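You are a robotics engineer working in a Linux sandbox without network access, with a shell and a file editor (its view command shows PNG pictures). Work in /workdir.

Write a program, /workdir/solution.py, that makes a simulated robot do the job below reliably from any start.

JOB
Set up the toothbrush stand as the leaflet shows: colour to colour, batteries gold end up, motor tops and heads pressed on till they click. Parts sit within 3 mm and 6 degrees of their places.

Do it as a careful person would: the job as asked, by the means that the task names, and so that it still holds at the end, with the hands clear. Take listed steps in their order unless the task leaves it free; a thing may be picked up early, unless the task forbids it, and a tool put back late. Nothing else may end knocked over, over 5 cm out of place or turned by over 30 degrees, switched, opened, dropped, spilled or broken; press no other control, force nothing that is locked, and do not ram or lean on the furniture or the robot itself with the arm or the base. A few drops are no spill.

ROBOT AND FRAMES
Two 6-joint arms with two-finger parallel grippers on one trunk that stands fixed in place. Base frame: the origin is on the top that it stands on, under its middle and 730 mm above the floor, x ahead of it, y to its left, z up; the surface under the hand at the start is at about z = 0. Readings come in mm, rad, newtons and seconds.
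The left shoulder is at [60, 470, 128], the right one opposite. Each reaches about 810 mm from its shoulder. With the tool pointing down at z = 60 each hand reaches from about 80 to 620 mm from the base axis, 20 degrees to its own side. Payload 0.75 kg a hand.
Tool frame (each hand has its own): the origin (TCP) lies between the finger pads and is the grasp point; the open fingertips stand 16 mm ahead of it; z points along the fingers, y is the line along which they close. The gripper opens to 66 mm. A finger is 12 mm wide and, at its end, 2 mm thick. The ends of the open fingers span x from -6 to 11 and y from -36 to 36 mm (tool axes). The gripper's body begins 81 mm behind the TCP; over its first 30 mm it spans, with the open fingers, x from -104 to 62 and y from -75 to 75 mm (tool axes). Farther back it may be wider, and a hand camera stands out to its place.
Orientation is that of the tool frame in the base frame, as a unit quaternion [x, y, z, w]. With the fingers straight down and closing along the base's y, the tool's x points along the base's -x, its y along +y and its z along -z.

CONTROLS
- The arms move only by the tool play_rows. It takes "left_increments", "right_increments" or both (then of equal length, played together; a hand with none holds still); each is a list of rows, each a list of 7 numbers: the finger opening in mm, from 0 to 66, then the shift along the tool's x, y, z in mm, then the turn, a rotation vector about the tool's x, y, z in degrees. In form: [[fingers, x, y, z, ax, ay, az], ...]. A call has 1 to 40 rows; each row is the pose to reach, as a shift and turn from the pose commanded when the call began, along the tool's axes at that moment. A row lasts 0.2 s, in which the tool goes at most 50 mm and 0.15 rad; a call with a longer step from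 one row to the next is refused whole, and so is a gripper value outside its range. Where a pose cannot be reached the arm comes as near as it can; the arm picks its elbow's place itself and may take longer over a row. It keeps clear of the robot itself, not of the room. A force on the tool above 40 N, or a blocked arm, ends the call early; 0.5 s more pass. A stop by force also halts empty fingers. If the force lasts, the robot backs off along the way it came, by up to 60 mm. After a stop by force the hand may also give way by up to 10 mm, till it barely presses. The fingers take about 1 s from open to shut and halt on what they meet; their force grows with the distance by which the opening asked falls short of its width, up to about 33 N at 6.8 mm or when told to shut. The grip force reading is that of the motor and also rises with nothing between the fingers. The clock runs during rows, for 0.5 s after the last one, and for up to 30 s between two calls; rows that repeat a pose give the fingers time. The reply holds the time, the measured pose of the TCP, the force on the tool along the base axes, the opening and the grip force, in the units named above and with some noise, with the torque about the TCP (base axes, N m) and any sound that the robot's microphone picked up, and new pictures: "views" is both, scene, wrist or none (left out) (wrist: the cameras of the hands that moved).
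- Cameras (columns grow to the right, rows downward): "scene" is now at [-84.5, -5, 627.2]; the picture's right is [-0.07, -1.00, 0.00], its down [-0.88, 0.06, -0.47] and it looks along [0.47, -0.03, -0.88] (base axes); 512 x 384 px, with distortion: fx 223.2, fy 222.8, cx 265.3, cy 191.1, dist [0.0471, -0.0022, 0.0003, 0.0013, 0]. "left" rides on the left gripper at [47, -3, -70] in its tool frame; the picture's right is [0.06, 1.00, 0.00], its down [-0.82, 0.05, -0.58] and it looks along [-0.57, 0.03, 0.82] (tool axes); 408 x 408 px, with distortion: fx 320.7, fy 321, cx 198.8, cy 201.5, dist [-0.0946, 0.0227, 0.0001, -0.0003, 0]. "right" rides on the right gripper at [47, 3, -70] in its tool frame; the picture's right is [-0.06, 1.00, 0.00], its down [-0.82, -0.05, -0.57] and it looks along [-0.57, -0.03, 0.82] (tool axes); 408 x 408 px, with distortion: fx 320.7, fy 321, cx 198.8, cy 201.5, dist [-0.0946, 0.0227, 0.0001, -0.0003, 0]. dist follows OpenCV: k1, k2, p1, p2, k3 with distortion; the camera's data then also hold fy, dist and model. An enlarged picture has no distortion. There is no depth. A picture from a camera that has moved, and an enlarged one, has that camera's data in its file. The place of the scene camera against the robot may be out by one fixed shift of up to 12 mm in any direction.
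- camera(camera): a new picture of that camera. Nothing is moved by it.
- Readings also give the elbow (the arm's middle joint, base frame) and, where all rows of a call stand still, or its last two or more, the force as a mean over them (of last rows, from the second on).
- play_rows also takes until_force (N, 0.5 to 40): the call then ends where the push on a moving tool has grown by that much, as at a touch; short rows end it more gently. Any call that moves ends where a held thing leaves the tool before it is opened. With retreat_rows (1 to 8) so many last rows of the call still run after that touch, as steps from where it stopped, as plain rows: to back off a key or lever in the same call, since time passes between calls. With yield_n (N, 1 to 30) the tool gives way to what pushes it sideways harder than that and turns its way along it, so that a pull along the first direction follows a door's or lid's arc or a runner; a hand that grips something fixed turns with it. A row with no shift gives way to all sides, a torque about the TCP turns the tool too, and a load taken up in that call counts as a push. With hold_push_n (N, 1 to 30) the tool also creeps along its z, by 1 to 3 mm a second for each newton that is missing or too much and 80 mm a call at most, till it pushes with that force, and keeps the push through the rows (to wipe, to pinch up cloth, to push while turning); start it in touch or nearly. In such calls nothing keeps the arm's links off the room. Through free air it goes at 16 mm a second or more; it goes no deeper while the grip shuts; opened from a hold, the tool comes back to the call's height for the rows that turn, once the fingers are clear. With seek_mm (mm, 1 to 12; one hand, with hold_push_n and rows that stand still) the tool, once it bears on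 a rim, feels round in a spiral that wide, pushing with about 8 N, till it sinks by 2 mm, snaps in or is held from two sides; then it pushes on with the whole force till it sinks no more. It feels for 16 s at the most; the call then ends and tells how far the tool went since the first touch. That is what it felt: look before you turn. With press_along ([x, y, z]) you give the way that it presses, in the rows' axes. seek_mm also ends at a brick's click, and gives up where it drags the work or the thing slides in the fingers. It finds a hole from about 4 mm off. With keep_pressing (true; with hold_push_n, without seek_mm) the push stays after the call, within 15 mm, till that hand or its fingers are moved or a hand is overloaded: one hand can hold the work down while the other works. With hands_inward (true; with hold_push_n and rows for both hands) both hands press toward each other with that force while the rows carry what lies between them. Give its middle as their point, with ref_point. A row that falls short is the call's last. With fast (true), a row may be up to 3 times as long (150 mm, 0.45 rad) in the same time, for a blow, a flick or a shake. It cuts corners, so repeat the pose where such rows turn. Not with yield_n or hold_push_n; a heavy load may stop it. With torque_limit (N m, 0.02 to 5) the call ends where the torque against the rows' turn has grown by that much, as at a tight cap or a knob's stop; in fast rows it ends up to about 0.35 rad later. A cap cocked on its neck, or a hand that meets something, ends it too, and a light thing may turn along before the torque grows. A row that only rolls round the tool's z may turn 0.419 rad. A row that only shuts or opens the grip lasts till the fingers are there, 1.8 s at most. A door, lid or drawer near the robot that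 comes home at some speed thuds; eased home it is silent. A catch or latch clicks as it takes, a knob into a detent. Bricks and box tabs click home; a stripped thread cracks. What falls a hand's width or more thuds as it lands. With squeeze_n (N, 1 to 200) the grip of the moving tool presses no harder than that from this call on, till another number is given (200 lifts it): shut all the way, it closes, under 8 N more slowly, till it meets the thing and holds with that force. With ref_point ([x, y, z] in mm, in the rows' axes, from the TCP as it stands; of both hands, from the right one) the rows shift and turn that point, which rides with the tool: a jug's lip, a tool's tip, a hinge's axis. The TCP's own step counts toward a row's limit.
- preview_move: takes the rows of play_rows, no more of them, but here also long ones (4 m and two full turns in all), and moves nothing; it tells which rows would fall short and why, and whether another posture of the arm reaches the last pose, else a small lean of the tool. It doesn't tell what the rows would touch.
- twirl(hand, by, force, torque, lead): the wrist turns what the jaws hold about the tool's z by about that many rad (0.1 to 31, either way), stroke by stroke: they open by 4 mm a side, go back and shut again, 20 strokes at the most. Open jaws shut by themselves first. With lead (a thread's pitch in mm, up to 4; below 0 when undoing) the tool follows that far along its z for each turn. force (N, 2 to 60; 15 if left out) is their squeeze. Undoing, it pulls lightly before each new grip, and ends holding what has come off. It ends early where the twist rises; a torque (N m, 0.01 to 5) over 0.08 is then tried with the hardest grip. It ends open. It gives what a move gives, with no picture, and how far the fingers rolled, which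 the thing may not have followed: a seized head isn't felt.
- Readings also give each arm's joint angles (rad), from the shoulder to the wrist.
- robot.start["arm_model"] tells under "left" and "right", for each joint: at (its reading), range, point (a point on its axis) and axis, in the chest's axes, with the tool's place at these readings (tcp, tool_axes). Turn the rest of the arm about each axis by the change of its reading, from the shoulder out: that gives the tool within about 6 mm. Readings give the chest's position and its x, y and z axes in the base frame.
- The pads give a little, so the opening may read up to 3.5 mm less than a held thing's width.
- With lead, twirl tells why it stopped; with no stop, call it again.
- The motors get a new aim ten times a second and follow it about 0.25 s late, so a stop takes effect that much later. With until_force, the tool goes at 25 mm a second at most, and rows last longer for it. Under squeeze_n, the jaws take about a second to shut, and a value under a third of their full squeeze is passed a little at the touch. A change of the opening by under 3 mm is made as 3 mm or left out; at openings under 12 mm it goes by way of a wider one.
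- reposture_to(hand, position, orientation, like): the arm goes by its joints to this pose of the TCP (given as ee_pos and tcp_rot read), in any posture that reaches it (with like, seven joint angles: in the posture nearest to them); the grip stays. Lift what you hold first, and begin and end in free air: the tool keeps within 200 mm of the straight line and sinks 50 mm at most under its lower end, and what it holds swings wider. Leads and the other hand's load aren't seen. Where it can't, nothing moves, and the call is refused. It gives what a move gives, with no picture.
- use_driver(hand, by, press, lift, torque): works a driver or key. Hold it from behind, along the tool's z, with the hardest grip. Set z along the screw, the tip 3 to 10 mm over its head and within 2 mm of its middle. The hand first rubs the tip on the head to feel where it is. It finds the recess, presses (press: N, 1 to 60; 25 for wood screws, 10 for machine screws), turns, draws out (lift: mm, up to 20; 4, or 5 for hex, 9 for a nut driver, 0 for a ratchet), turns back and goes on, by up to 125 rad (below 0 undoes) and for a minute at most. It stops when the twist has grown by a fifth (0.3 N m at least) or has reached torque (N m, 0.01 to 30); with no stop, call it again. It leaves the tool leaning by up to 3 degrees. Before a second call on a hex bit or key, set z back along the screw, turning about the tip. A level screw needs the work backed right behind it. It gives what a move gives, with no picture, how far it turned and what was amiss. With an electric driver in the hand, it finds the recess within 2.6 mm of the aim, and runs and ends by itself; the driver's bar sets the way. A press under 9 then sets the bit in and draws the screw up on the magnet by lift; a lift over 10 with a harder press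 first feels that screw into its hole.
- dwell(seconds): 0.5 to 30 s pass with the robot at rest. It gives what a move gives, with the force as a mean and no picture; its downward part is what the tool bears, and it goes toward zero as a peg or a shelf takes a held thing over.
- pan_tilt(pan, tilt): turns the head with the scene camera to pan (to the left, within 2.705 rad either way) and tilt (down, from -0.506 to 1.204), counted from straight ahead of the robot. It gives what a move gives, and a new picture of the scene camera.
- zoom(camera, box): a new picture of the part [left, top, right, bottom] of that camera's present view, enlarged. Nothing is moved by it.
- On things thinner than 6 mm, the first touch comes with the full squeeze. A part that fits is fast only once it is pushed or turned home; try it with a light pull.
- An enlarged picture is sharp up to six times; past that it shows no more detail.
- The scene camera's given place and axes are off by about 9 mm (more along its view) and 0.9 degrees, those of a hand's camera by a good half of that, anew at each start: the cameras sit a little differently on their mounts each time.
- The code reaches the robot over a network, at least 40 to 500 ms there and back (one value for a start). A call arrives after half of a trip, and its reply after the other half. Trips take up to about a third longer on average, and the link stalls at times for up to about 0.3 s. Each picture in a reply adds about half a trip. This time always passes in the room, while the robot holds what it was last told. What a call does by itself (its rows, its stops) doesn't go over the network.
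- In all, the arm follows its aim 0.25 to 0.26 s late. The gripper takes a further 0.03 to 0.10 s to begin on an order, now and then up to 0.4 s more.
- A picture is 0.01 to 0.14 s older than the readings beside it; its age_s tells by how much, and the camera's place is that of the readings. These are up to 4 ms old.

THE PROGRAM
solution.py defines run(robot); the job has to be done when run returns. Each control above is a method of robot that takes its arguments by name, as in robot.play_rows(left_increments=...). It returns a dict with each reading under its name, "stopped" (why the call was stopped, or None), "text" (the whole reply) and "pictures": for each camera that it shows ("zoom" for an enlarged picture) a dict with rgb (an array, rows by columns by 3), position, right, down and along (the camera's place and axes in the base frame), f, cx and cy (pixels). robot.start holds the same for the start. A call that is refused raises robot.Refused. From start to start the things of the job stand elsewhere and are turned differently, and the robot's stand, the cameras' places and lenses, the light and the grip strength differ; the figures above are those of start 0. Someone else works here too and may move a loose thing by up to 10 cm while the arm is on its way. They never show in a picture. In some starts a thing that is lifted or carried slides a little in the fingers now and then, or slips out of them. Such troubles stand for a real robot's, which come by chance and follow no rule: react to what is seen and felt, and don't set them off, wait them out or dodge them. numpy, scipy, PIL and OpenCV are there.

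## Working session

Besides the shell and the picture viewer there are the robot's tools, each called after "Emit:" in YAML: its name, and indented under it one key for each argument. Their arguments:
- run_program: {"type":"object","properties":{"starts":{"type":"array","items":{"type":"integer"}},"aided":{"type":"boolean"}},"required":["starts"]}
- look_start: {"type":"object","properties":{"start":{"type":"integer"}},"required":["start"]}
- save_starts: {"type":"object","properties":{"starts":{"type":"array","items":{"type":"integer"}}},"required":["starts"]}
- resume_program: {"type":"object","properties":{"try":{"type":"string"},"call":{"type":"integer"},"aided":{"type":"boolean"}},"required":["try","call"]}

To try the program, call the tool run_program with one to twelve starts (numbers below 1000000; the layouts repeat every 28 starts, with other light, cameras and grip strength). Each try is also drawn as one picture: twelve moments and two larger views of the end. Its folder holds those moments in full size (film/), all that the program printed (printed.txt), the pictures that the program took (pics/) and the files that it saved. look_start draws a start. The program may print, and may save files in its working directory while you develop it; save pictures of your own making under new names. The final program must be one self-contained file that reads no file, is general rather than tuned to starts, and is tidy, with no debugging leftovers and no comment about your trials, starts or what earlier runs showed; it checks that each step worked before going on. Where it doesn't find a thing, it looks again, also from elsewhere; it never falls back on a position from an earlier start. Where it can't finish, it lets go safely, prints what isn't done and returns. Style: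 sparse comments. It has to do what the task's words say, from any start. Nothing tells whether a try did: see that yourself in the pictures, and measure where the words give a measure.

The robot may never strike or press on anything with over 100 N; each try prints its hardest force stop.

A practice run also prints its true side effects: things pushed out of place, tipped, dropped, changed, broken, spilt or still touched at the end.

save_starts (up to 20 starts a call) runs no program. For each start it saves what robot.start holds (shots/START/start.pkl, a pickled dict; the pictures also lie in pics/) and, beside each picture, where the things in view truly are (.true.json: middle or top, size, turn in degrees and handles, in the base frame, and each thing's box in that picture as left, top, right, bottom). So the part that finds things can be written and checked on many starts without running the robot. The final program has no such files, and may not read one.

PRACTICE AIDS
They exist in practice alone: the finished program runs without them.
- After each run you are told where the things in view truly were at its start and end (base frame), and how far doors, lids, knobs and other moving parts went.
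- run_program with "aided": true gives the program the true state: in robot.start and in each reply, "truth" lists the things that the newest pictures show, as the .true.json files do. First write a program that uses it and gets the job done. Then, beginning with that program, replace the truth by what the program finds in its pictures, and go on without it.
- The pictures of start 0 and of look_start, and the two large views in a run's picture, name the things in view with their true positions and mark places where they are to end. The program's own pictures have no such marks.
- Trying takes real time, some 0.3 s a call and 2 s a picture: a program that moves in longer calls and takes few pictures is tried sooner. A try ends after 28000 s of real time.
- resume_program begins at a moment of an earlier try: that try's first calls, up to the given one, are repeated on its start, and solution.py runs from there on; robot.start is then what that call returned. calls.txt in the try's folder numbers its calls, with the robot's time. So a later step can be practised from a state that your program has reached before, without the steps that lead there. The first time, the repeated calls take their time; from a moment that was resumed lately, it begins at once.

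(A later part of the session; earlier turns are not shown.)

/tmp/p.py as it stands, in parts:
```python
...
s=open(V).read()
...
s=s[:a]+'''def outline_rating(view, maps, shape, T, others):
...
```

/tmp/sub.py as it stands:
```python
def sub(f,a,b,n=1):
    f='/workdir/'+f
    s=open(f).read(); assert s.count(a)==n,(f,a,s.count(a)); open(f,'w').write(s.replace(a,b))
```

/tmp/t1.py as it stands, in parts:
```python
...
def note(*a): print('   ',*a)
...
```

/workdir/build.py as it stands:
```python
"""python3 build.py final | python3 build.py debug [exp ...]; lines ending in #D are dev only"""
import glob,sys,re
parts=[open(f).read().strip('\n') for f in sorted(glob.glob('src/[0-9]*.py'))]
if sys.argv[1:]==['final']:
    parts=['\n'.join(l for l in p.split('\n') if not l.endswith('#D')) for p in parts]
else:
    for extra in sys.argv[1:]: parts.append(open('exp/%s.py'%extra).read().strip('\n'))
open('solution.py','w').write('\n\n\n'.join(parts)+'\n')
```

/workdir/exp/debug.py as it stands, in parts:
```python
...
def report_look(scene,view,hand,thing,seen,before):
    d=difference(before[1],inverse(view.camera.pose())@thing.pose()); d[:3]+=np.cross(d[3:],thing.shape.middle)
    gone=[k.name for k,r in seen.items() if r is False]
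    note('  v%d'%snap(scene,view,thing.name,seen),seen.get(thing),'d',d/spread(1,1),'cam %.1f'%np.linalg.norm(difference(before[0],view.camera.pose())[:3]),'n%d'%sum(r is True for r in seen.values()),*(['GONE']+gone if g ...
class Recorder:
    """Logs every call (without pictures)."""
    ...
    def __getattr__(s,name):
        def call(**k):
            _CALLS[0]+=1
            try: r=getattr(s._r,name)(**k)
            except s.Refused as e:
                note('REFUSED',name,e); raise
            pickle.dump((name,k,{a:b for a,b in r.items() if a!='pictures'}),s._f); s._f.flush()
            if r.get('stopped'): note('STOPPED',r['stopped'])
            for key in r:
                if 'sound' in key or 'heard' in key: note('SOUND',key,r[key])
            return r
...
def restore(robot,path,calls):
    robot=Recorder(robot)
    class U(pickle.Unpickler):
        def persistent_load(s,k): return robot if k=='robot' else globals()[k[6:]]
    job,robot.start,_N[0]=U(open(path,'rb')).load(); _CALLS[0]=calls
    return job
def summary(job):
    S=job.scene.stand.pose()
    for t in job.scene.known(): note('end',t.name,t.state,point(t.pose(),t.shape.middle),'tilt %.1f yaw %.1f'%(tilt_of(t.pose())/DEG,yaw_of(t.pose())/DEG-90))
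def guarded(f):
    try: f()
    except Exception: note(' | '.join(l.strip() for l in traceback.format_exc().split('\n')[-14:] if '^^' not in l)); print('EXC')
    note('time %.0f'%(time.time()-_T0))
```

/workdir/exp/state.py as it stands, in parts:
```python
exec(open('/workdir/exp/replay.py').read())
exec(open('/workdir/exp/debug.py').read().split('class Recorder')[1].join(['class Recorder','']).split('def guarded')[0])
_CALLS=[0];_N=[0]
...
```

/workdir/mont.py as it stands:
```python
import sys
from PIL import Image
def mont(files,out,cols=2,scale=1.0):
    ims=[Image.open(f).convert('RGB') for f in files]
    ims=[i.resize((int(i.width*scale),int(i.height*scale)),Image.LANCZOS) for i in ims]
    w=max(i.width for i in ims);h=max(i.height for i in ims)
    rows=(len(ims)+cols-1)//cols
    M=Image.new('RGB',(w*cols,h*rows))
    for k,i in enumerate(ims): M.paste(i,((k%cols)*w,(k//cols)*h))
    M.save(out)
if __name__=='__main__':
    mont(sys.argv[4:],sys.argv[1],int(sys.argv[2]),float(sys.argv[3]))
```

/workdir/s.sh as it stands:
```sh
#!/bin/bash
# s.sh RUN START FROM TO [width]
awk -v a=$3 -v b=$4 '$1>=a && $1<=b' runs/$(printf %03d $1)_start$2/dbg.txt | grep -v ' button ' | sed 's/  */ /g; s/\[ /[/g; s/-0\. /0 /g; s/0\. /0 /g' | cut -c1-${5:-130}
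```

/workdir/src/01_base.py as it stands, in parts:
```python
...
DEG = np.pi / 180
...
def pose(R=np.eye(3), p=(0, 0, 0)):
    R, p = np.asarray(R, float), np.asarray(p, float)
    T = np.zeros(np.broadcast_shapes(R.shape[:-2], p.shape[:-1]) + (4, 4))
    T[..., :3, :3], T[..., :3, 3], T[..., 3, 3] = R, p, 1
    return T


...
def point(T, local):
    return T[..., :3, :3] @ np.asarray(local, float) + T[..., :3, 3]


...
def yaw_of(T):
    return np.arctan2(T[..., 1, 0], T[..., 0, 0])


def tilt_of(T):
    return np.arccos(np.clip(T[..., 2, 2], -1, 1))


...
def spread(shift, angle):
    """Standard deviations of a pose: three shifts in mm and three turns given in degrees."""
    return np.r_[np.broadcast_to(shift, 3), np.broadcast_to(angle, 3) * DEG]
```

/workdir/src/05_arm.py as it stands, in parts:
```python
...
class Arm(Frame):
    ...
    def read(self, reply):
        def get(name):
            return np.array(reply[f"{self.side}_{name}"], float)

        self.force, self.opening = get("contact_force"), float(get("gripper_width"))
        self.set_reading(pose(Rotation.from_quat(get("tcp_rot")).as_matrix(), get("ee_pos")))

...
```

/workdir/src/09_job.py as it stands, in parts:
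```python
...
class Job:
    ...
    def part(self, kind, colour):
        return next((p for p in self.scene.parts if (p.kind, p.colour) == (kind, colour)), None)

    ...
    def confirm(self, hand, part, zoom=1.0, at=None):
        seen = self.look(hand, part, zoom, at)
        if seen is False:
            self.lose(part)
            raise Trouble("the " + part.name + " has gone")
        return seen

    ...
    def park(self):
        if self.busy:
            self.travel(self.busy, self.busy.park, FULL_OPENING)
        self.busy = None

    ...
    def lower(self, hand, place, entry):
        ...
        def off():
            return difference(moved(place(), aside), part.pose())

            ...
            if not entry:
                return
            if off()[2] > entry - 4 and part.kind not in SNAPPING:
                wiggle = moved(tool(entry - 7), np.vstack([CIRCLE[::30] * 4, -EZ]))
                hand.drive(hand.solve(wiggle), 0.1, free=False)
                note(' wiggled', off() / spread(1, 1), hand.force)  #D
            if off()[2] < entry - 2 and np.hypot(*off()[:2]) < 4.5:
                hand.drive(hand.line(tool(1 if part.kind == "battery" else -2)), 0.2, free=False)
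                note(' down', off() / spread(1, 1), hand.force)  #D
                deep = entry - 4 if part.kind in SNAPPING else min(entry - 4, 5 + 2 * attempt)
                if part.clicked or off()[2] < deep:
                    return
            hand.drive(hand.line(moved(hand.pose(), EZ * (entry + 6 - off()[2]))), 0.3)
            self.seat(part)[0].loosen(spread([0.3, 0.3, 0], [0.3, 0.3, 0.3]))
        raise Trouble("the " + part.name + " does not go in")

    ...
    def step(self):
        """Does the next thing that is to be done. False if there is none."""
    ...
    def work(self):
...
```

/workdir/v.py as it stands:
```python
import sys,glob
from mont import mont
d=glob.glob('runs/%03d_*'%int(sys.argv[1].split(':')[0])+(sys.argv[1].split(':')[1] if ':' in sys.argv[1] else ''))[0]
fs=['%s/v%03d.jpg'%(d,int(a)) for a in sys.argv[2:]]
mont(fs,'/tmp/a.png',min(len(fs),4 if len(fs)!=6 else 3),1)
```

View /tmp/a.png

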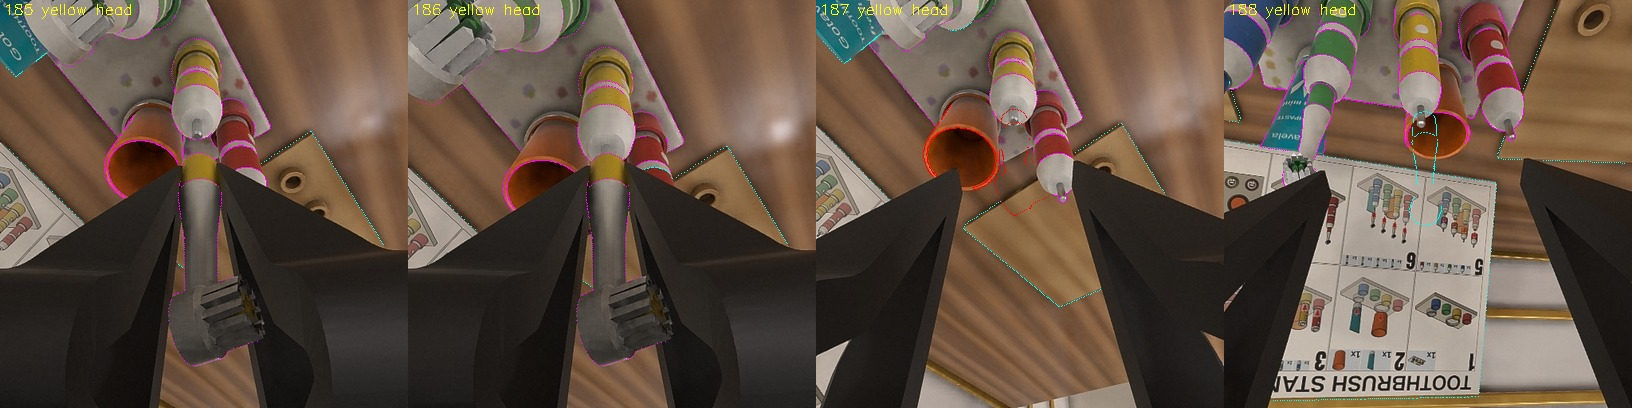

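```bash
cd /workdir && cat > /tmp/t2.py <<'E'
import glob,re,sys
for f in sorted(glob.glob('/workdir/runs/02[0-3]_*/dbg.txt')):
    cur=None;out=[]
    for l in open(f):
        l=re.sub(' +',' ',l.strip()).replace('[ ','[')
        if '=====' in l:
            if cur and 'head' in cur and any('E' in o for o in out): 
                if '023' in f or sum(o.startswith('E') for o in out)>1 or 'snap' not in out: print(f[14:25],cur,' '.join(out))
            cur=' '.join(l.split()[2:4]); out=[]
        m=re.match(r'\d+ (entered|down|press \d+) \[([^\]]*)\] \[([^\]]*)\]',l)
        if m:
            v=m[2].split(); F=m[3].split(); out.append('%s(%s,%s,%s|%s,%s,%s)'%({'e':'E','d':'D','p':'P'}[m[1][0]],*v[:3],*F) if m[1][0]!='p' else 'P%s'%v[2])
        if 'snap' in l and 'SOUND' in l: out.append('snap')
        if 'thud' in l: out.append('THUD')
        m=re.match(r'\d+ PERCHED \w+ head \[([^\]]*)\]',l)
        if m: out.append('perch '+m[1].split()[1])
E
python3 /tmp/t2.py
```

```text
020_start10 yellow head E(0.8,2.6,14.2|4.8,9.,6.6) E(0.1,1.6,14.|1.7,5.8,4.3) E(1.9,4.2,13.9|3.8,7.2,11.8) E(0.7,4.,13.8|1.7,2.4,10.6) E(0.9,3.1,14.|5.2,9.6,6.5) E(-0.1,0.5,11.|-0.4,3.8,4.8) E(0.5,0.9,-0.2|-0.4,2.2,6.5)
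020_start10 red head E(0.6,3.1,13.5|4.7,15.4,5.6) E(0.9,2.2,11.7|6.2,14.2,3.7) E(1.,0.9,12.8|3.4,11.,3.6) E(1.4,1.2,8.9|5.6,14.7,5.) D(0.7,2.4,4.8|2.5,4.6,6.) P3.5 P2.3 snap P-2.3
020_start11 red head E(0.4,0.7,-1.6|1.2,1.6,2.2)
020_start6/ red head E(0.2,0.3,-1.|0.4,0.6,2.8)
020_start8/ red head E(0.3,0.1,0.3|0.4,2.6,3.7)
021_start15 red head E(0.4,-0.4,-1.4|1.5,-0.7,5.7)
021_start17 red head E(-0.2,-0.1,0.4|0.2,-0.2,9.1)
021_start19 yellow head E(2.5,1.,12.9|7.8,14.3,5.9) E(1.4,1.8,8.4|5.1,12.,5.1) D(0.8,2.9,4.9|5.,8.6,6.6) P3.7 P3.6 P2.2 snap P-3.2
021_start19 red head E(0.2,1.5,0.1|-1.7,1.5,6.8)
022_start10 yellow head E(1.3,2.,14.2|4.4,9.7,5.8) E(-0.3,0.6,-1.6|-0.4,1.1,2.8)
022_start10 red head E(1.7,2.3,13.7|6.9,15.3,6.9) E(0.3,0.8,9.|5.,12.,5.1) D(-0.2,2.7,3.6|4.5,10.3,11.2) P3.2 P2.8 snap P-2.2
022_start11 green head E(3.6,-5.2,15.4|1.7,-3.8,10.1) E(2.4,-1.7,10.|0.2,-2.2,6.1) D(3.4,-3.,6.4|1.3,1.8,9.4) P6.3 P6.3 P5.8 P5.4 P3.7 snap P-0.8
022_start11 yellow head E(3.,-4.3,16.1|0.7,-0.8,10.3) E(3.3,-3.9,15.8|-0.9,-0.6,10.4) E(3.9,-3.6,15.9|1.7,0.4,8.6) E(4.1,-4.4,16.|0.4,-1.,11.7) E(1.1,-1.6,10.1|1.,-0.5,7.2) D(2.8,-4.3,7.2|0.5,0.6,11.2) P7.2 P7. P6.1 snap P0.1
022_start11 red head E(0.7,-0.5,0.5|-0.6,-3.8,6.9)
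022_start16 blue head E(3.6,3.4,13.7|3.6,5.,15.7) E(2.6,3.2,13.6|3.2,5.3,13.2) E(2.6,4.,13.5|1.8,3.2,15.8) E(4.4,4.,13.8|3.9,4.9,14.9) E(1.3,-0.4,10.3|0.9,1.9,4.2) D(1.3,0.9,3.9|1.1,2.2,10.4) P3.4 P2.5 snap P-1.3
022_start19 red head E(0.4,0.7,-1.5|0.,0.4,4.6)
022_start8/ red head E(0.1,1.4,1.1|1.6,9.,8.3)
023_start10 green head E(2.3,2.8,13.|3.2,7.4,5.4) E(-0.3,1.,9.9|3.3,8.3,3.4) D(0.5,2.4,4.8|0.5,2.9,8.9) perch 6.2
023_start10 blue head E(2.1,1.4,13.8|4.1,8.1,9.) E(2.5,4.2,13.8|1.7,4.1,14.2) E(1.9,2.2,9.1|0.4,2.9,7.) D(1.9,3.2,4.|3.5,4.1,11.2) perch 5.2
023_start10 yellow head E(1.5,0.2,10.3|2.4,6.3,3.4) D(1.,2.4,5.2|1.3,1.2,7.9) perch 6.6
023_start10 red head E(0.5,0.6,0.4|0.5,4.1,7.8)
023_start10 red head E(0.8,-0.6,8.2|-0.2,2.6,4.5) D(1.2,-2.1,3.2|1.4,-6.5,12.2) perch 4.7
023_start14 green head E(0.5,-0.1,7.|-2.5,-2.5,3.6) D(1.1,2.1,2.4|1.6,-1.8,8.3) perch 2.5
023_start14 blue head E(-0.,-0.1,8.1|0.,2.,6.5) D(0.5,0.9,3.3|1.4,2.3,9.1) perch 5.5
023_start14 yellow head E(0.3,1.2,9.1|5.,14.5,5.2) D(0.9,2.4,7.|4.2,13.2,9.1) THUD
023_start14 red head E(0.7,0.8,8.4|1.4,3.3,6.) D(1.2,2.7,4.1|3.,7.9,11.4) perch 5.9
023_start14 yellow head E(-1.1,0.,-0.3|-2.7,-2.3,5.2)
023_start14 yellow head E(0.6,0.4,8.9|5.6,15.1,6.1) D(0.3,0.7,3.1|4.2,10.5,11.3) perch 5.
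023_start19 blue head E(-0.2,-0.2,8.|6.9,11.2,4.8) D(0.2,0.1,2.|1.5,3.5,9.2) perch 4.7
023_start19 green head E(0.3,0.8,9.8|7.2,11.2,3.7) D(0.8,1.8,3.9|-3.,-3.9,5.6) perch 5.6
023_start19 yellow head E(-0.7,0.1,10.3|6.3,16.4,4.7) D(0.6,2.7,5.7|4.6,7.1,10.7) perch 6.9
023_start19 red head E(1.1,-0.1,-0.8|2.5,6.2,8.4)
023_start19 red head E(1.3,-0.2,7.9|1.8,-4.5,6.3) D(2.,-1.8,3.4|3.3,-4.4,11.5) perch 4.4
023_start6/ blue head E(-0.1,1.9,8.7|1.2,-0.5,6.1) D(0.5,2.8,4.5|1.3,5.9,10.1) perch 5.5
023_start6/ green head E(-1.,0.3,9.8|-1.3,-6.8,2.6) D(-0.2,2.4,6.3|1.3,2.7,8.8) perch 6.2
023_start6/ yellow head E(0.9,-1.6,11.2|-0.5,-1.9,8.) D(2.,-3.9,8.|-0.5,1.4,11.9) perch 6.9
023_start6/ red head E(-0.7,-0.,-0.4|1.2,-0.8,5.2)
023_start6/ red head E(0.3,-0.9,8.6|1.2,-3.4,7.2) D(1.3,-1.8,5.|0.3,-2.,10.) perch 4.9
023_start7/ green head E(-0.2,1.,7.7|0.9,3.7,6.4) D(0.8,2.6,2.9|2.3,6.3,11.1) perch 5.
023_start7/ blue head E(-1.,0.9,7.8|0.9,2.8,5.7) D(0.1,1.3,2.4|1.9,4.9,10.3) perch 4.8
023_start7/ yellow head E(-0.2,0.1,9.5|3.8,11.7,5.1) D(0.2,0.5,3.6|-0.9,-1.9,5.8) perch 5.5
023_start7/ red head E(-0.4,1.9,10.5|2.3,5.8,6.4) D(1.2,2.7,7.1|3.7,9.1,9.7) perch 6.7
023_start8/ blue head E(0.6,0.1,10.1|-0.3,-1.1,4.2) D(0.7,-1.8,5.6|2.,-3.4,8.9) perch 6.3
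023_start8/ green head E(0.2,-2.7,10.3|0.1,-1.3,6.6) D(2.4,-5.2,6.5|2.5,-3.,12.8) perch 6.5
023_start8/ yellow head E(0.7,-1.1,10.4|-0.1,-1.8,7.1) D(2.,-3.4,6.7|3.9,-1.3,10.5) perch 6.4
023_start8/ red head E(0.5,-0.8,0.2|0.3,-2.,8.6)
023_start8/ red head E(0.2,0.,7.9|2.1,-4.7,6.7) D(0.7,-3.1,4.|1.9,-0.9,10.5) perch 5.5
```

```bash
cd /workdir && head -c 900 shots/0/pics/*scene*.true.json; echo; tail -3 runs/023_start14/calls.txt; sed -n '553,558p' runs/023_start14/calls.txt | cut -c1-150; cat src/08_plan.py
```

```text
{"time_s": 0.0, "things": [{"name": "red brush handle", "centre": [258.0, 306.0, 47.0], "size": [26.0, 26.0, 78.0], "yaw": 178.0, "tilt": 0, "foot_top_z": [8.0, 86.0], "box": [140, 174, 160, 195]}, {"name": "black brush battery", "centre": [202.0, 382.0, 7.0], "size": [14.0, 14.0, 50.0], "yaw": -1.0, "tilt": 90, "foot_top_z": [-3.0, 17.0], "box": [117, 207, 137, 212]}, {"name": "yellow brush handle", "centre": [331.0, 290.0, 47.0], "size": [26.0, 26.0, 78.0], "yaw": -147.0, "tilt": 0, "foot_top_z": [8.0, 86.0], "box": [151, 153, 169, 174]}, {"name": "black brush battery", "centre": [275.0, 260.0, 33.0], "size": [14.0, 14.0, 50.0], "yaw": -32.0, "tilt": 0, "foot_top_z": [8.0, 59.0], "box": [165, 176, 175, 188]}, {"name": "green brush handle", "centre": [213.0, 186.0, 47.0], "size": [26.0, 26.0, 78.0], "yaw": 67.0, "tilt": 0, "foot_top_z": [8.0, 86.0], "box": [182, 186, 199, 206]}, {"name"
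790 1485.0 s play_rows
791 1485.2 s zoom
792 1490.7 s play_rows
553 997.1 s play_rows
554 999.0 s play_rows
555 999.1 s zoom
556 1004.6 s play_rows
557 1004.7 s zoom
558 1005.0 s zoom
# Planning: grasps, places to set a part down on the way, and routes that keep clear.

TURNS = flat(0, 0, np.arange(24)[:, None] * 15 * DEG)
BODY = np.array(  # spheres (x, y, z, radius) round the rail, the cameras and the wrist
    [(x, y, -90, 17) for x in (-20, -2, 16) for y in range(-60, 61, 20)]
    + [(51, y, -83, 17) for y in (-6, 6)] + [(34, 0, -92, 14)]
    + [(x, y, z, 20) for x, z in ((-88, -108), (-88, -122), (-64, -112), (-40, -110)) for y in (-9, 9)]
    + [(0, 0, z, 42) for z in (-125, -160, -200)], float)
GRASPS = {  # heights on the axis with their costs, bites (how far the fingers pass the axis), squeeze
    "beaker": ({62: 0, 48: 0.2, 30: 1}, (9, 6), 18),
    "tube": ({88: 0, 65: 0.2, 40: 0.5}, (8, 5.5), 20),
    "handle": ({70: 0, 58: 0.2, 42: 0.4, 15: 1}, (9, 6), 30),
    "battery": ({45: 0, 36: 1, 22: 1}, (6.5, 4.6), 25),
    "top": ({21: 0, 14: 0.2, 54: 4}, (9, 6), 33),
    "head": ({13: 0, 9: 0.5}, (6.5, 4.6), 33)}
TILTS = np.array([0] + [s * a for a in (15, 30, 40, 50, 60, 75, 90, 115, 135) for s in (-1, 1)]) * DEG
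EYE, SIGHT = np.array([47.0, 0, -70]), unit(np.array([-0.33, 0, 0.94]))
GAP = 5.0
RELAY_COST = 5.0


@functools.lru_cache(64)
def hand_spheres(opening):
    """Points on the fingers and spheres round the rest of the hand, in the tool frame."""
    z = np.array([16, 11, 5, -2, -10, -18, -27, -36, -46, -58, -70])
    x0, x1, inner, outer = (np.interp(-z, [-16, 36, 50, 75], column) for column in
                            ([-1.4, -20.2, -26, -26], [8.5, 23, 30, 32], [0, 5.1, 6.3, 6.3], [1.8, 23.3, 29, 32]))
    finger = [np.c_[x0 + (x1 - x0) * a, side * (opening / 2 + y), z, 0 * z]
              for a in (0, 0.5, 1) for y in (inner, outer) for side in (1, -1)]
    return np.vstack(finger + [BODY])


def grasp_width(part, grasps):
    """How wide the part is between the fingers, for tool poses in its frame."""
    height = point(grasps, PAD)[..., 2]
    if part.kind != "tube":
        return 2 * np.interp(height, *part.girth.T)
    thin, wide = (np.interp(height, TUBE[:, 0], TUBE[:, k]) for k in (1, 2))
    return 2 * np.hypot(thin * grasps[..., 0, 1], (wide + 1.5) * grasps[..., 1, 1])


def grasp_table(part):
    """Tool poses in the part's frame, by variant and azimuth, with their costs."""
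    heights, bites, _ = GRASPS[part.kind]
    tools, costs = [], []
    for (height, cost), tilt, bite in itertools.product(heights.items(), TILTS, bites):
        depth = min((bite - 5 * abs(np.cos(tilt))) / max(abs(np.sin(tilt)), 0.01), bites[0])
        if bite == bites[0] or abs(tilt) > 35 * DEG:
            R = turn(EY * tilt) @ DOWN
            tools.append(pose(R, EZ * height - R @ [3.5, 0, 16 - max(depth, 0)]))
            costs.append(cost + 0.7 * (bite != bites[0]))
    up = part.pose()[2, :3]
    level = np.arctan2(up[1], up[0]) if part.kind != "tube" and abs(up[2]) < 0.9 else 0
    tools = TURNS @ flat(0, 0, level) @ np.array(tools)[:, None]
    costs = np.array(costs)[:, None] + np.zeros(len(TURNS))
    across = np.abs(tools[..., 0, 1])
    tips = point(tools, PAD)[..., 2]
    sights = unit(np.array([point(tools, EYE - EZ * back) - part.spot for back in (0, 45)]))
    costs += 0.6 * np.maximum(17 - np.arccos(np.abs(sights[..., 2]).max(0)) / DEG, 0)
    if part.kind == "head":
        costs += 8 * np.maximum(np.abs(unit(sights[0, ..., :2])[..., 0]) - 0.7, 0)
    if part.kind == "handle" and part.faced:
        costs[(across > 0.7) & (np.abs(tips - 54) < 11)] = np.inf
    if part.kind == "tube":
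        costs += 2.5 * across * (tips > 45)
        costs[np.minimum(across, np.abs(tools[..., 1, 1])) > 0.1 + 0.3 * (tips < 45)] = np.inf
    for width in np.unique(grasp_width(part, tools).round()):
        at = grasp_width(part, tools).round() == width
        spheres = hand_spheres(width)
        spheres = spheres[spheres[:, 2] < -5]
        points = apply(tools[at], spheres[:, :3])
        room = np.min([block_distance(block, points) for block in part.shape.blocks], 0) - spheres[:, 3]
        costs[at] += np.where(room.min(1) < -0.5, np.inf, 0)
    return tools, costs


def opening_for(part, grasps):
    """An opening with which the fingers pass all that the part has above the grasp."""
    width = grasp_width(part, grasps)
    across, along = np.abs(grasps[..., 0, 1]), np.abs(grasps[..., 1, 1])
    passes = np.abs(grasps[..., 2, 2]) > 0.8
    if part.kind == "head":
        width = np.maximum(width, 2 * (10.5 * across + 7 * along) * passes + 2)
    if part.kind == "tube":
        width = np.maximum(width, 43 * along * passes)
    return np.minimum(np.ceil(width / 2 + GAP) * 2, FULL_OPENING)


class Planner:
    def __init__(self, scene):
        self.scene = scene
        self.own = [post(0, z, r, at=arm.mount[:2, 3]) for arm in scene.arms
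                    for z, r in ((30, 108), (190, 102))] + [post(0, 700, 58, at=(-20, 0))]
        self.shunned = []

    def room(self, points, radii, but=(), most=20.0):
        """The least distance of each row of spheres from the table and all that stands on it."""
        radii = np.broadcast_to(radii, points.shape[:-1])
        room = np.minimum(points[..., 2] - radii + 1.5, most)
        room = np.minimum(room, self.scene.far_edge - points[..., 0] - radii)
        near = points[..., 2] - radii < 220 + most
        for thing in self.scene.known(but):
            corners = apply(thing.pose(), thing.shape.corners[::4])
            low, high = corners.min(0) - most - 5, corners.max(0) + most + 5
            at = near.copy() if thing is not self.scene.leaflet else np.ones_like(near)
            for k in range(3):
                at &= (points[..., k] + radii > low[k]) & (points[..., k] - radii < high[k])
            if at.any():
                gap = thing.distance(points[at]) - radii[at] + 1.5 * (thing in self.scene.boards)
                room[at] = np.minimum(room[at], gap - 4 * (thing is self.scene.leaflet))
        at = points[..., 0] - radii < 170 + most
        for block in self.own:
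            room[at] = np.minimum(room[at], block_distance(block, points[at]) - radii[at])
        return room.min(-1)

    def hand_room(self, tools, opening, but=()):
        spheres = hand_spheres(opening)
        return self.room(apply(tools, spheres[:, :3]), spheres[:, 3], but)

    @staticmethod
    def posture_cost(hand, tools, lift=45, slack=0):
        cost = 0
        for T in (tools, moved(tools, EZ * lift)):
            q = hand.solve(T)
            elbow, roll, pitch, spin = np.moveaxis(q[..., 2:], -1, 0)
            x, y, _ = np.moveaxis(point(T, -EZ * HAND), -1, 0)
            margin = np.minimum(np.minimum(q - LOW, HIGH - q).min(-1), pitch - 12 * DEG)
            bad = (elbow < STRETCHED + (4 - slack) / 100) | (margin < (8 - slack) * DEG) | (x < -5 * slack)
            strain = np.array([2 * (1.06 - elbow), 2 * (25 * DEG - margin), 2 * (0.7 - pitch),
                               (100 - x) / 40, (abs(y) - 560) / 25]).clip(0).sum(0)
            cost = cost + np.where(bad, np.inf, strain + 0.15 * roll ** 2 + 0.02 * spin ** 2)
        return cost

    def tool_costs(self, tools, openings, but, base=0, slack=0):
        """For each hand, the cost of having the tool at these poses; `slack` eases the limits."""
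        costs = np.full((2,) + tools.shape[:-2], np.inf)
        at = np.isfinite(base + np.zeros(tools.shape[:-2])) & (tools[..., 2, 2] < 0.05 + slack / 30)
        at &= point(tools, (-30, 0, -95))[..., 2] > 40 - 2 * slack
        costs[:, at] = [self.posture_cost(hand, tools[at], slack=slack) for hand in self.scene.arms]
        openings = np.broadcast_to(openings, at.shape)
        for opening in np.unique(openings[at]):
            at = np.isfinite(costs).any(0) & (openings == opening)
            if at.any():
                room = self.hand_room(tools[at], opening, but)
                costs[:, at] += np.where(room > 1.5 - slack, 12 / np.maximum(room, 1) ** 1.5, np.inf)
        return costs

    def spots(self, part, goal):
        """Free places on flat ground: near the part, near its goal and between the arms."""
        scene = self.scene
        grid = np.mgrid[145:471:15, -440:561:15, :1].reshape(3, -1).T.astype(float)
        grid = grid[scene.on_table(grid, 60)]
        span = part.girth[:, 1].max() + 12
        grid[:, 2] = scene.ground(grid)
        grid = grid[(scene.ground(grid, span) == scene.ground(grid, -span)) & (grid[:, 2] < PLATE_Z)]
        over = grid[:, None] + EZ * [[14], [60]]
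        room = np.min([t.distance(over[:, 0] + EZ * 0).clip(0, 120) if t not in scene.boards else
                       np.min([block_distance(b, apply(inverse(t.pose()), over[:, 0]))
                               for b in t.shape.blocks[1:]], 0) + 25
                       for t in scene.known([part])] + [block_distance(b, over[:, 1]) for b in self.own], 0)
        for spot in self.shunned[-3:]:
            room[np.linalg.norm(grid - spot, axis=1) < 70] = 0
        here, there = part.pose()[:3, 3], goal[:3, 3]
        spots = []
        for anchor in (here, (here + there) / 2, there, (200, 0, 0), (220, 120, 0), (220, -120, 0)):
            merit = np.where(room > span + 12, room.clip(0, 90), -np.inf) \
                - 0.25 * np.linalg.norm(grid - anchor, axis=1)
            if np.isfinite(merit.max()):
                spots.append(grid[merit.argmax()])
                room[np.linalg.norm(grid - spots[-1], axis=1) < 50] = 0
        return spots

    def taking_costs(self, part, grasps, base, but):
        """For each hand, the cost of these grasps of the part where it is now."""
        tools = part.pose() @ grasps
        costs = self.tool_costs(tools, opening_for(part, grasps), but, base) + base

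        def apart(T):
            return np.linalg.norm(tools[..., :3, :3] - T[:3, :3], axis=(2, 3))

        costs += [0.05 * apart(hand.pose()) for hand in self.scene.arms]
        return costs + sum(3 * (apart(failed) < 0.5) for failed in part.shunned)

    def plan_twist(self, part, stroke):
        """The best grasp for turning a part where it stands, in the form that plan() gives."""
        grasps, base = grasp_table(part)
        after = self.tool_costs(part.pose() @ stroke @ grasps, opening_for(part, grasps), [part], base)
        costs = self.taking_costs(part, grasps, base, [part]) + 0.2 * after
        if part.kind == "head":
            costs += insertion_cost(part, grasps)
        else:
            costs += 3 + 2 * grasps[..., 2, 2] + unit(point(grasps, EYE)[..., :2])[..., 0]
        k, v, a = np.unravel_index(costs.argmin(), costs.shape)
        return costs.min(), self.scene.arms[k], grasps[v, a], None

    def plan(self, part, goal, aside=False, ignore=()):
        """The cheapest way to bring the part to the goal; with `aside`, via some free place.

        Returns the cost, the hand, the grasp, and the poses to go on to, each with the cost
        that is left from there. The first of these poses are the goal's TURNS.
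        """
        but = [part, *ignore]
        grasps, base = grasp_table(part)
        openings = opening_for(part, grasps)
        tilt = np.arctan2(grasps[:, 0, 2, 0], -grasps[:, 0, 2, 2])[:, None]
        take = self.taking_costs(part, grasps, base, but)
        if not np.isfinite(take).any():
            return np.inf, None, None, None
        rolled = (np.arange(24)[:, None] + np.arange(24)) % 24
        poses, tables, left = [], [], []

        def add(T, extra, cost_left):
            costs = self.tool_costs(T @ grasps, openings, but, np.where(np.isfinite(base).any(1), 0, np.inf)[:, None])
            poses.append(T @ TURNS)
            tables.append(np.moveaxis((costs + extra)[..., rolled], 2, 0))
            left.append(np.full(24, float(cost_left)))

        def best():
            for _ in range(3):
                held = np.array([(t + v[:, None, None, None]).min(0) for t, v in zip(tables, left)])
                for t, v in list(zip(tables, left))[1:]:
                    np.minimum(v, (t + base + held.min(0)).min((1, 2, 3)) + RELAY_COST, out=v)
            total = take + held[int(aside):].min(0, initial=np.inf)
            k, v, a = np.unravel_index(total.argmin(), take.shape)
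            rest = np.concatenate([left[0] + (np.inf if aside else 0)] + left[1:])
            return total.min(), self.scene.arms[k], grasps[v, a], (np.vstack(poses), rest)

        add(goal, insertion_cost(part, grasps), 0)
        step = 12 if part.kind == "tube" else 1 if part.kind in ("beaker", "battery", "top") else 24
        left[0][np.arange(24) % step > 0] = np.inf
        if best()[0] < RELAY_COST + 1.5:
            return best()
        spots, unknown = self.spots(part, goal), 4 * RELAY_COST if aside else np.inf
        for spot in spots:
            add(pose(p=spot), 0.3 * tilt ** 2, unknown)
        if best()[0] > 3 * RELAY_COST + aside * RELAY_COST:
            for spot, heading in itertools.product(spots[:3], TURNS[::3]):
                add(lying(part, heading, spot), 1.0, unknown + RELAY_COST)
        return best()

    def way_out(self, T, opening, but=()):
        """The direction in which the open hand comes free best: back along the fingers, or up."""
        ways = unit(np.array([-T[:3, 2], EZ - T[:3, 2], EZ]))
        tools = moved(T, ways[:, None] * np.arange(8, 50, 8)[:, None])
        room = self.hand_room(tools, opening, but).min(1).clip(None, 6) - [0, 0.5, 1]
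        room -= 20 * np.isinf([self.posture_cost(hand, tools[:, -1], 0) for hand in self.scene.arms]).all(0)
        return ways[room.argmax()]

    def hover(self, hand, T, way, opening):
        """The pose on the way to the grasp T for a first look, before the fingers are round anything."""
        tools = moved(T, way * np.arange(45, 95, 15)[:, None])
        merit = self.hand_room(tools, opening).clip(None, 11) - np.arange(len(tools))
        return tools[np.argmax(merit - 30 * np.isinf(self.posture_cost(hand, tools, 0)))]

    def clearing(self, hand, T, opening, other):
        """The nearest pose on the way out from T where the hand may rise and change its opening."""
        ways = unit(np.array([-T[:3, 2], EZ - T[:3, 2], EZ]))
        openings = np.unique(np.linspace(opening, other, 4).round())

        def headroom(tools):
            above = moved(tools[..., None, :, :], EZ * np.arange(0, 130, 16)[:, None])
            return np.min([self.hand_room(above, width).min(-1) for width in openings], 0)

        if headroom(T) > 4:
            return T
        far = np.arange(0, 150, 10)
        tools = moved(T, ways[:, None] * far[:, None])
        passing = np.minimum.accumulate(self.hand_room(tools, round(opening)), 1)
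        merit = headroom(tools).clip(-6, 6) + 4 * passing.clip(None, 2) - far / 50 \
            - 30 * (far > 0) * np.isinf(self.posture_cost(hand, tools, 0, 3))
        return tools[np.unravel_index(merit.argmax(), merit.shape)]

    def carried(self, hand, opening):
        """The spheres of the hand, as it is and at another opening, and of what it holds."""
        spheres = np.unique(np.vstack([hand_spheres(round(width)) for width in (hand.opening, opening)]), axis=0)
        if hand.held:
            beads, radii = hand.held.beads()
            spheres = np.vstack([spheres, np.c_[apply(hand.held.local, beads), radii * 1.2 + 1]])
        return spheres

    def route(self, hand, T, opening):
        """Joint readings for a way to the tool pose T that keeps clear of everything."""
        spheres, start = self.carried(hand, opening), hand.pose()

        def raised(T, lift):
            T = moved(T, EZ * lift)
            x, y, z = point(T, -EZ * HAND) - hand.mount[:3, 3]
            excess = np.hypot(x, y) - np.sqrt(max(578 ** 2 - z * z, 1))
            return moved(T, -unit(np.array([x, y, 0])) * max(excess, 0)) if lift else T

        def between(a, b, detour):
            stops = [a] + [np.r_[aloft[:3], q[3:]] for q in (a, b) if detour] + [b]
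            return np.vstack([np.linspace(q, r, 2 + int(np.abs(r - q).max() / 0.03))[1:]
                              for q, r in zip(stops, stops[1:])])

        ways, aloft = [], hand.solve(pose(DOWN, (280, hand.sign * 220, 250)))
        heights = (0, 30, 70, 120, 180)
        for detour, *lifts in sorted(itertools.product((0, 400), heights, heights), key=sum):
            if detour and any(ample > -8 and least > -0.5 for ample, least, _ in ways):
                break
            a, b = raised(start, lifts[0]), raised(T, lifts[1])
            path = np.vstack([hand.line(a), between(hand.solve(a), hand.solve(b), detour), hand.line(T, b)])
            path = np.vstack([hand.q, np.clip(path, LOW + 2 * DEG, HIGH - 2 * DEG)])
            if np.abs(np.diff(path, axis=0)).max() > 0.5:
                continue
            frames = [hand.parent.pose() @ F for F in links(path + hand.offset())]
            points = apply(frames[-1], spheres[:, :3])
            room = self.room(points, spheres[:, 3], [hand.held])
            room = np.minimum(room, self.room(apply(frames[2], EX * [[150], [200], [250]]), 38, [hand.held]))
            gone = np.r_[0, np.cumsum(np.linalg.norm(np.diff(points, axis=0), axis=2).max(1))]
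            need = np.minimum(room[0] + 0.15 * (gone - 30).clip(0), room[-1] + 0.15 * (gone[-1] - gone - 30).clip(0))
            ways.append(((room - need.clip(None, 16)).min(), (room - need.clip(None, 2)).min(), path))
            if ways[-1][0] > -1:
                return path
        _, least, path = max(ways, key=lambda way: way[0] + 3 * min(way[1], 0), default=(0, -9, None))
        if least < -1.5:
            note('route', len(ways), least, start[:3, 3], T[:3, 3])  #D
            raise Trouble("no free way for the " + hand.side + " hand")
        return path

    def viewpoint(self, at, side=None, busy=None, shunned=(), ranges=(165, 210)):
        """A hand and a tool pose from which its camera sees a point, if given from that side."""
        best = np.inf, None, None
        around, tilt, far = (v.ravel() for v in np.meshgrid(
            np.arange(24) * 15 * DEG, np.array([10, -5, -20]) * DEG, ranges))
        R = about(EZ, around) @ about(EY, tilt) @ DOWN
        sight = R @ SIGHT
        tools = pose(R, at - sight * far[:, None] - R @ EYE)
        room = self.hand_room(tools, FULL_OPENING)
        cost = np.where(room > 15, far / 200, np.inf)
        steps = at - sight[:, None] * np.arange(35, 140, 8)[:, None]
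        cost += 3 * (self.room(steps, 0, self.scene.boards) < 8)
        if side is not None:
            cost += 6 * (1 + unit(sight * [1, 1, 0]) @ side) + 3 * (1 + sight @ side)
        for T in shunned:
            cost += 5 * np.maximum(unit(sight * [1, 1, 0]) @ unit(T[:3, :3] @ SIGHT * [1, 1, 0]) - 0.5, 0)
        for hand in self.scene.arms:
            costs = cost + self.posture_cost(hand, tools, 0) + 0.2 * (hand is not busy)
            if costs.min() < best[0]:
                best = costs.min(), hand, tools[costs.argmin()]
        return best[1:]


def lying(part, heading, spot):
    """The pose of a part that lies on its side at a spot."""
    T = heading @ pose(turn(EY * (np.pi / 2 - 0.053 * (part.kind == "beaker"))))
    return moved(T, spot + EZ * np.interp(part.shape.middle[2], *part.girth.T)
                 - T[:3, :3] @ part.shape.middle)


def insertion_cost(part, grasps):
    """A tool that is near the part's axis pushes straight, and its camera has to see the seat."""
    tilt = np.arctan2(grasps[..., 2, 0], -grasps[..., 2, 2])
    cost = (tilt / (30 * DEG)) ** 2 * {"top": 2.5, "head": 1.5}.get(part.kind, 0.6)
    x, _, z = np.moveaxis(point(inverse(grasps), -6 * EZ) - EYE, -1, 0)
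    cost += (np.maximum(np.abs(np.arctan2(-x, z) - 35 * DEG) - 22 * DEG, 0) / (4 * DEG)) ** 2
    if part.kind == "handle":
        cost += 0.6 * (1 + unit(point(grasps, EYE)[..., :2])[..., 0])
    if part.kind == "top":
        cost += np.where(point(grasps, PAD)[..., 2] > 35, np.inf, 0)
    return cost + 3 * np.maximum(tilt, 0)
```

```bash
cd /workdir && python3 - <<'E'
exec(open('exp/sub.py').read())
s=open('exp/debug.py').read()
s=s.replace("""*(['GONE']+gone if gone else []))
""","""*(['GONE']+gone if gone else []),truth_note(scene,thing))
_TRUTH=[None]
def truth_note(scene,thing):
    if not _TRUTH[0] or not thing.colour: return ''
    out=[]; things=_TRUTH[0]['things'] if isinstance(_TRUTH[0],dict) else _TRUTH[0]
    for p in scene.parts:
        if p.colour==thing.colour and p.kind!='battery':
            for t in things:
                if t['name'].startswith(p.colour) and t['name'].endswith(p.kind) and (p is thing or p.kind=='handle'):
                    out.append('%s true z%d yaw %d tilt %d est z%.0f yaw %.1f tilt %.0f'%(p.kind,t['centre'][2],t['yaw'],t['tilt'],point(p.pose(),p.shape.middle)[2],yaw_of(p.pose())/DEG-90,tilt_of(p.pose())/DEG))
    return ' | '.join(out)
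""")
s=s.replace("""            if r.get('stopped')""","""            if 'truth' in r: _TRUTH[0]=r['truth']
            if r.get('stopped')""")
open('exp/debug.py','w').write(s)
E
cat > res.sh <<'E'
#!/bin/bash
# res.sh RUN START CALL [steps]: builds a resume program
cat > exp/e9.py <<EOF
def run(robot):
    def f():
        job=restore(robot,'/workdir/runs/$(printf %03d $1)_start$2/state$3.pkl',$3)
        left=[${4:-999}]; step=job.step
        def limited():
            left[0]-=1
            return left[0]>=0 and step()
        job.step=limited
        global checkpoint
        real=checkpoint
        def checkpoint(job,part):
            del job.step; real(job,part); job.step=limited
        job.work(); job.park(); summary(job)
    guarded(f)
EOF
python3 build.py debug e9
E
chmod +x res.sh; exec 2>&1
python3 - <<'E'
exec(open('/workdir/exp/sub.py').read())
import inspect
print(open('/workdir/exp/sub.py').read())
E
```

```text
def sub(f,a,b,n=1):
    f='/workdir/'+f
    s=open(f).read(); assert s.count(a)==n,(f,a,s.count(a)); open(f,'w').write(s.replace(a,b))
```

```bash
cd /workdir && python3 - <<'E'
exec(open('exp/sub.py').read())
sub('src/09_job.py',"""                note(' down', off() / spread(1, 1), hand.force)  #D
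""","""                note(' down', off() / spread(1, 1), hand.force)  #D
                if part.kind == "head":
                    self.confirm(hand, part)
                    note(' seen down', off() / spread(1, 1))  #D
""")
E
./res.sh 23 14 555 1
```

```text
(no output)
```

Emit:
resume_program:
  try: "023_start14"
  call: 555
  aided: true

```text
start 14: the program ran to its end; ended at 1071 s after 32 calls; force stops 0; side effects: none; picture: runs/024_start14/film.png
truly, at the start (base frame, mm): red brush handle middle [316.0, 313.0, 47.0], turned 104.0 degrees; black brush battery middle [252.0, 208.0, 33.0], turned 151.0 degrees; yellow brush handle middle [224.0, 323.0, 47.0], turned -130.0 degrees; black brush battery middle [274.0, 379.0, 7.0], turned 7.0 degrees; green brush handle middle [372.0, 152.0, 47.0], turned 35.0 degrees; black brush battery middle [313.0, 254.0, 33.0], turned -161.0 degrees; blue brush handle middle [269.0, 267.0, 47.0], turned -83.0 degrees; black brush battery middle [237.0, 139.0, 33.0], turned -120.0 degrees; orange rinse beaker middle [372.0, 227.0, 46.0], turned -79.0 degrees; teal toothpaste tube middle [294.0, -359.0, 63.0], turned 16.0 degrees; red motor top middle [332.0, -175.0, 21.0], turned 127.0 degrees; red brush head middle [213.0, -361.0, 41.0], turned -90.0 degrees; yellow motor top middle [379.0, -359.0, 21.0], turned 17.0 degrees; yellow brush head middle [213.0, -307.0, 41.0], turned -90.0 degrees; green motor top middle [373.0, -256.0, 21.0], turned 91.0 degrees; green brush head middle [213.0, -253.0, 41.0], turned -90.0 degrees
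truly, at the end (base frame, mm): red brush handle middle [241.0, 61.0, 55.0], turned -89.0 degrees; black brush battery middle [241.0, 61.0, 83.0], turned 152.0 degrees; yellow brush handle middle [241.0, 7.0, 55.0], turned -89.0 degrees; green brush handle middle [241.0, -47.0, 55.0], turned -91.0 degrees; black brush battery middle [240.0, -47.0, 83.0], turned -154.0 degrees; blue brush handle middle [241.0, -101.0, 55.0], turned -90.0 degrees; orange rinse beaker middle [302.0, 34.0, 54.0], turned -83.0 degrees; teal toothpaste tube middle [302.0, -74.0, 71.0], turned -90.0 degrees; red motor top middle [241.0, 61.0, 124.0], turned -175.0 degrees; red brush head middle [214.0, -361.0, 41.0], turned -90.0 degrees; yellow motor top middle [241.0, 7.0, 124.0], turned -139.0 degrees; yellow brush head middle [238.0, 6.0, 178.0], turned -91.0 degrees; green motor top middle [241.0, -47.0, 124.0], turned -164.0 degrees; green brush head middle [239.0, -47.0, 171.0], turned -91.0 degrees; blue motor top middle [241.0, -101.0, 124.0], turned 57.0 degrees; blue brush head middle [239.0, -101.0, 171.0], turned -88.0 degrees
```

```bash
cd /workdir && ./s.sh 24 14 555 600 230; python3 v.py 24:14 186 187 188
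```

```text
555 ===== yellow head 422s
555 plan yellow head cost 1.5 right tilt 0 at 10 room 7.9
555 hover at 75
558 v181 True d [1.8 1.8 1.6 0.2 -0.2 -0.6] cam 2.1 n4 handle true z55 yaw -89 tilt 0 est z55 yaw -90.4 tilt 0 | head true z41 yaw -90 tilt 0 est z41 yaw -90.2 tilt 0
558 plan yellow head cost 1.6 right tilt 0 at 10 room 7.9
558 hover at 75
560 v182 True d [0.2 0.7 -0.2 -0.2 0.2 -0.1] cam 0.9 n1 handle true z55 yaw -89 tilt 0 est z55 yaw -90.3 tilt 0 | head true z41 yaw -90 tilt 0 est z41 yaw -90.3 tilt 0
562 v183 True d [0.2 0.4 -0.1 -0.3 0.2 0.1] cam 0.8 n1 handle true z55 yaw -89 tilt 0 est z55 yaw -90.3 tilt 0 | head true z41 yaw -90 tilt 0 est z41 yaw -90.2 tilt 0
562 at grasp [0.9 -0.1 0.6 0.1 -0.3 0.2]
563 closed 11.6 want 11.8 24.8
565 v184 True d [0.6 0.6 0.4 -1. 0.9 -0.1] cam 0.2 n2 handle true z55 yaw -89 tilt 0 est z55 yaw -90.3 tilt 0 | head true z83 yaw -91 tilt 1 est z83 yaw -90.1 tilt 1
565 goes to 0 [245.4 5.8 138.5] left 0.0
567 v185 True d [-0.1 0 0 0 0 -0.1] cam 1.1 n9 handle true z55 yaw -89 tilt 0 est z55 yaw -90.3 tilt 0 | head true z213 yaw -91 tilt 2 est z212 yaw -90.6 tilt 1
569 v186 True d [0 0 0 -0.1 0 -0.2] cam 0.5 n8 handle true z55 yaw -89 tilt 0 est z55 yaw -90.3 tilt 0 | head true z191 yaw -91 tilt 2 est z190 yaw -90.3 tilt 0
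569 hover [0.1 -0.1 17.7 -0.3 0.1 -0.1]
570 entered [0.3 0.7 8.8 0.2 0 0.2] [4.8 15.2 6.2]
571 down [-0.1 0.3 4.9 0.6 -0.2 0.2] [4.9 10.7 5.5]
572 v187 True d [0 0 0 0 0 -0.2] cam 0.4 n8 handle true z55 yaw -89 tilt 0 est z55 yaw -90.3 tilt 0 | head true z178 yaw -91 tilt 3 est z177 yaw -90.2 tilt 1
572 seen down [0 0.2 4.9 0.7 -0.4 -0.1]
575 v188 True d [0.7 0.3 -1. 0.2 -0.1 -0.4] cam 0.6 n9 handle true z55 yaw -89 tilt 0 est z55 yaw -90.3 tilt 0 | head true z178 yaw -91 tilt 2 est z176 yaw -90.6 tilt 1
575 SET yellow head [0.7 4.4 1. -0.5] False
578 v189 True d [-1.1 -1.1 3.4 0.5 0.1 3.3] cam 1.3 n12 handle true z55 yaw -89 tilt 0 est z55 yaw -89.3 tilt 0 | head true z178 yaw -91 tilt 2 est z179 yaw -87.3 tilt 2
580 v190 True d [0.2 0 0.1 0.2 0.1 -0.9] cam 0.2 n12 handle true z55 yaw -89 tilt 0 est z55 yaw -89.5 tilt 0 | head true z178 yaw -91 tilt 2 est z179 yaw -88.2 tilt 2
583 v191 True d [0.2 0.7 0.3 0 -0.3 -0.5] cam 0.4 n11 handle true z55 yaw -89 tilt 0 est z55 yaw -89.7 tilt 0 | head true z178 yaw -91 tilt 2 est z179 yaw -88.8 tilt 2
586 v192 True d [0.3 0 0 0.2 -0.2 0.2] cam 0.2 n12 handle true z55 yaw -89 tilt 0 est z55 yaw -89.5 tilt 0 | head true z178 yaw -91 tilt 2 est z179 yaw -88.6 tilt 2
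586 PERCHED yellow head [0.4 6.8 1.8 1.5]
587 end stand loose [279.8 -21.9 23. ] tilt 0.1 yaw -90.1
587 end leaflet loose [538. -49.5 135.1] tilt 0.1 yaw -93.7
587 end board loose [282.2 240.3 10 ] tilt 0.1 yaw -82.8
587 end board loose [289.4 -283.4 10.9] tilt 0.1 yaw -90.2
587 end beaker set [307.3 32.9 53.6] tilt 0.3 yaw -255.5
587 end tube set [306.2 -76.5 71.5] tilt 0.7 yaw 89.5
587 end red handle set [245.3 59.8 55.4] tilt 0.1 yaw -88.7
587 end yellow handle set [245.1 5.3 55.5] tilt 0.3 yaw -89.5
587 end green handle set [245. -48.8 55.4] tilt 0.2 yaw -91.3
587 end blue handle set [245. -102.6 55.4] tilt 0.3 yaw -88.3
587 end red top set [245.9 59.7 123. ] tilt 0.3 yaw -269.3
587 end yellow top set [245.3 5.4 123. ] tilt 0.4 yaw -208.7
587 end green top set [245.4 -48.8 123. ] tilt 0.2 yaw 59.6
587 end blue top set [245.5 -102.3 123. ] tilt 0.3 yaw -100.4
587 end red head loose [216.8 -364.9 41.3] tilt 0.0 yaw -90.5
587 end yellow head loose [242.8 4.3 178.7] tilt 2.0 yaw -88.6
587 end green head set [243.7 -48.6 171.8] tilt 0.3 yaw -91.8
587 end blue head set [243.8 -102.2 171.8] tilt 0.1 yaw -88.3
587 end battery set [245.8 59.4 83.1] tilt 0.7 yaw 61.3
587 end battery set [245.6 5.2 83.4] tilt 0.3 yaw -0.2
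587 end battery set [245.4 -102.8 83.4] tilt 0.5 yaw -41.9
587 end battery set [244.8 -48.7 83.5] tilt 1.0 yaw -213.5
587 time 472
```

View /tmp/a.png

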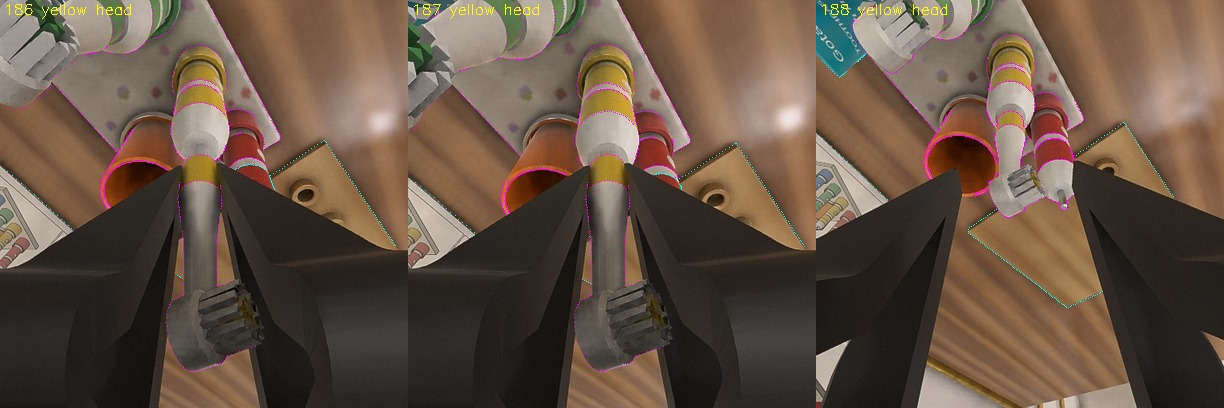

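```bash
cd /workdir && ./res.sh 23 6 586 3
```

```text
(no output)
```

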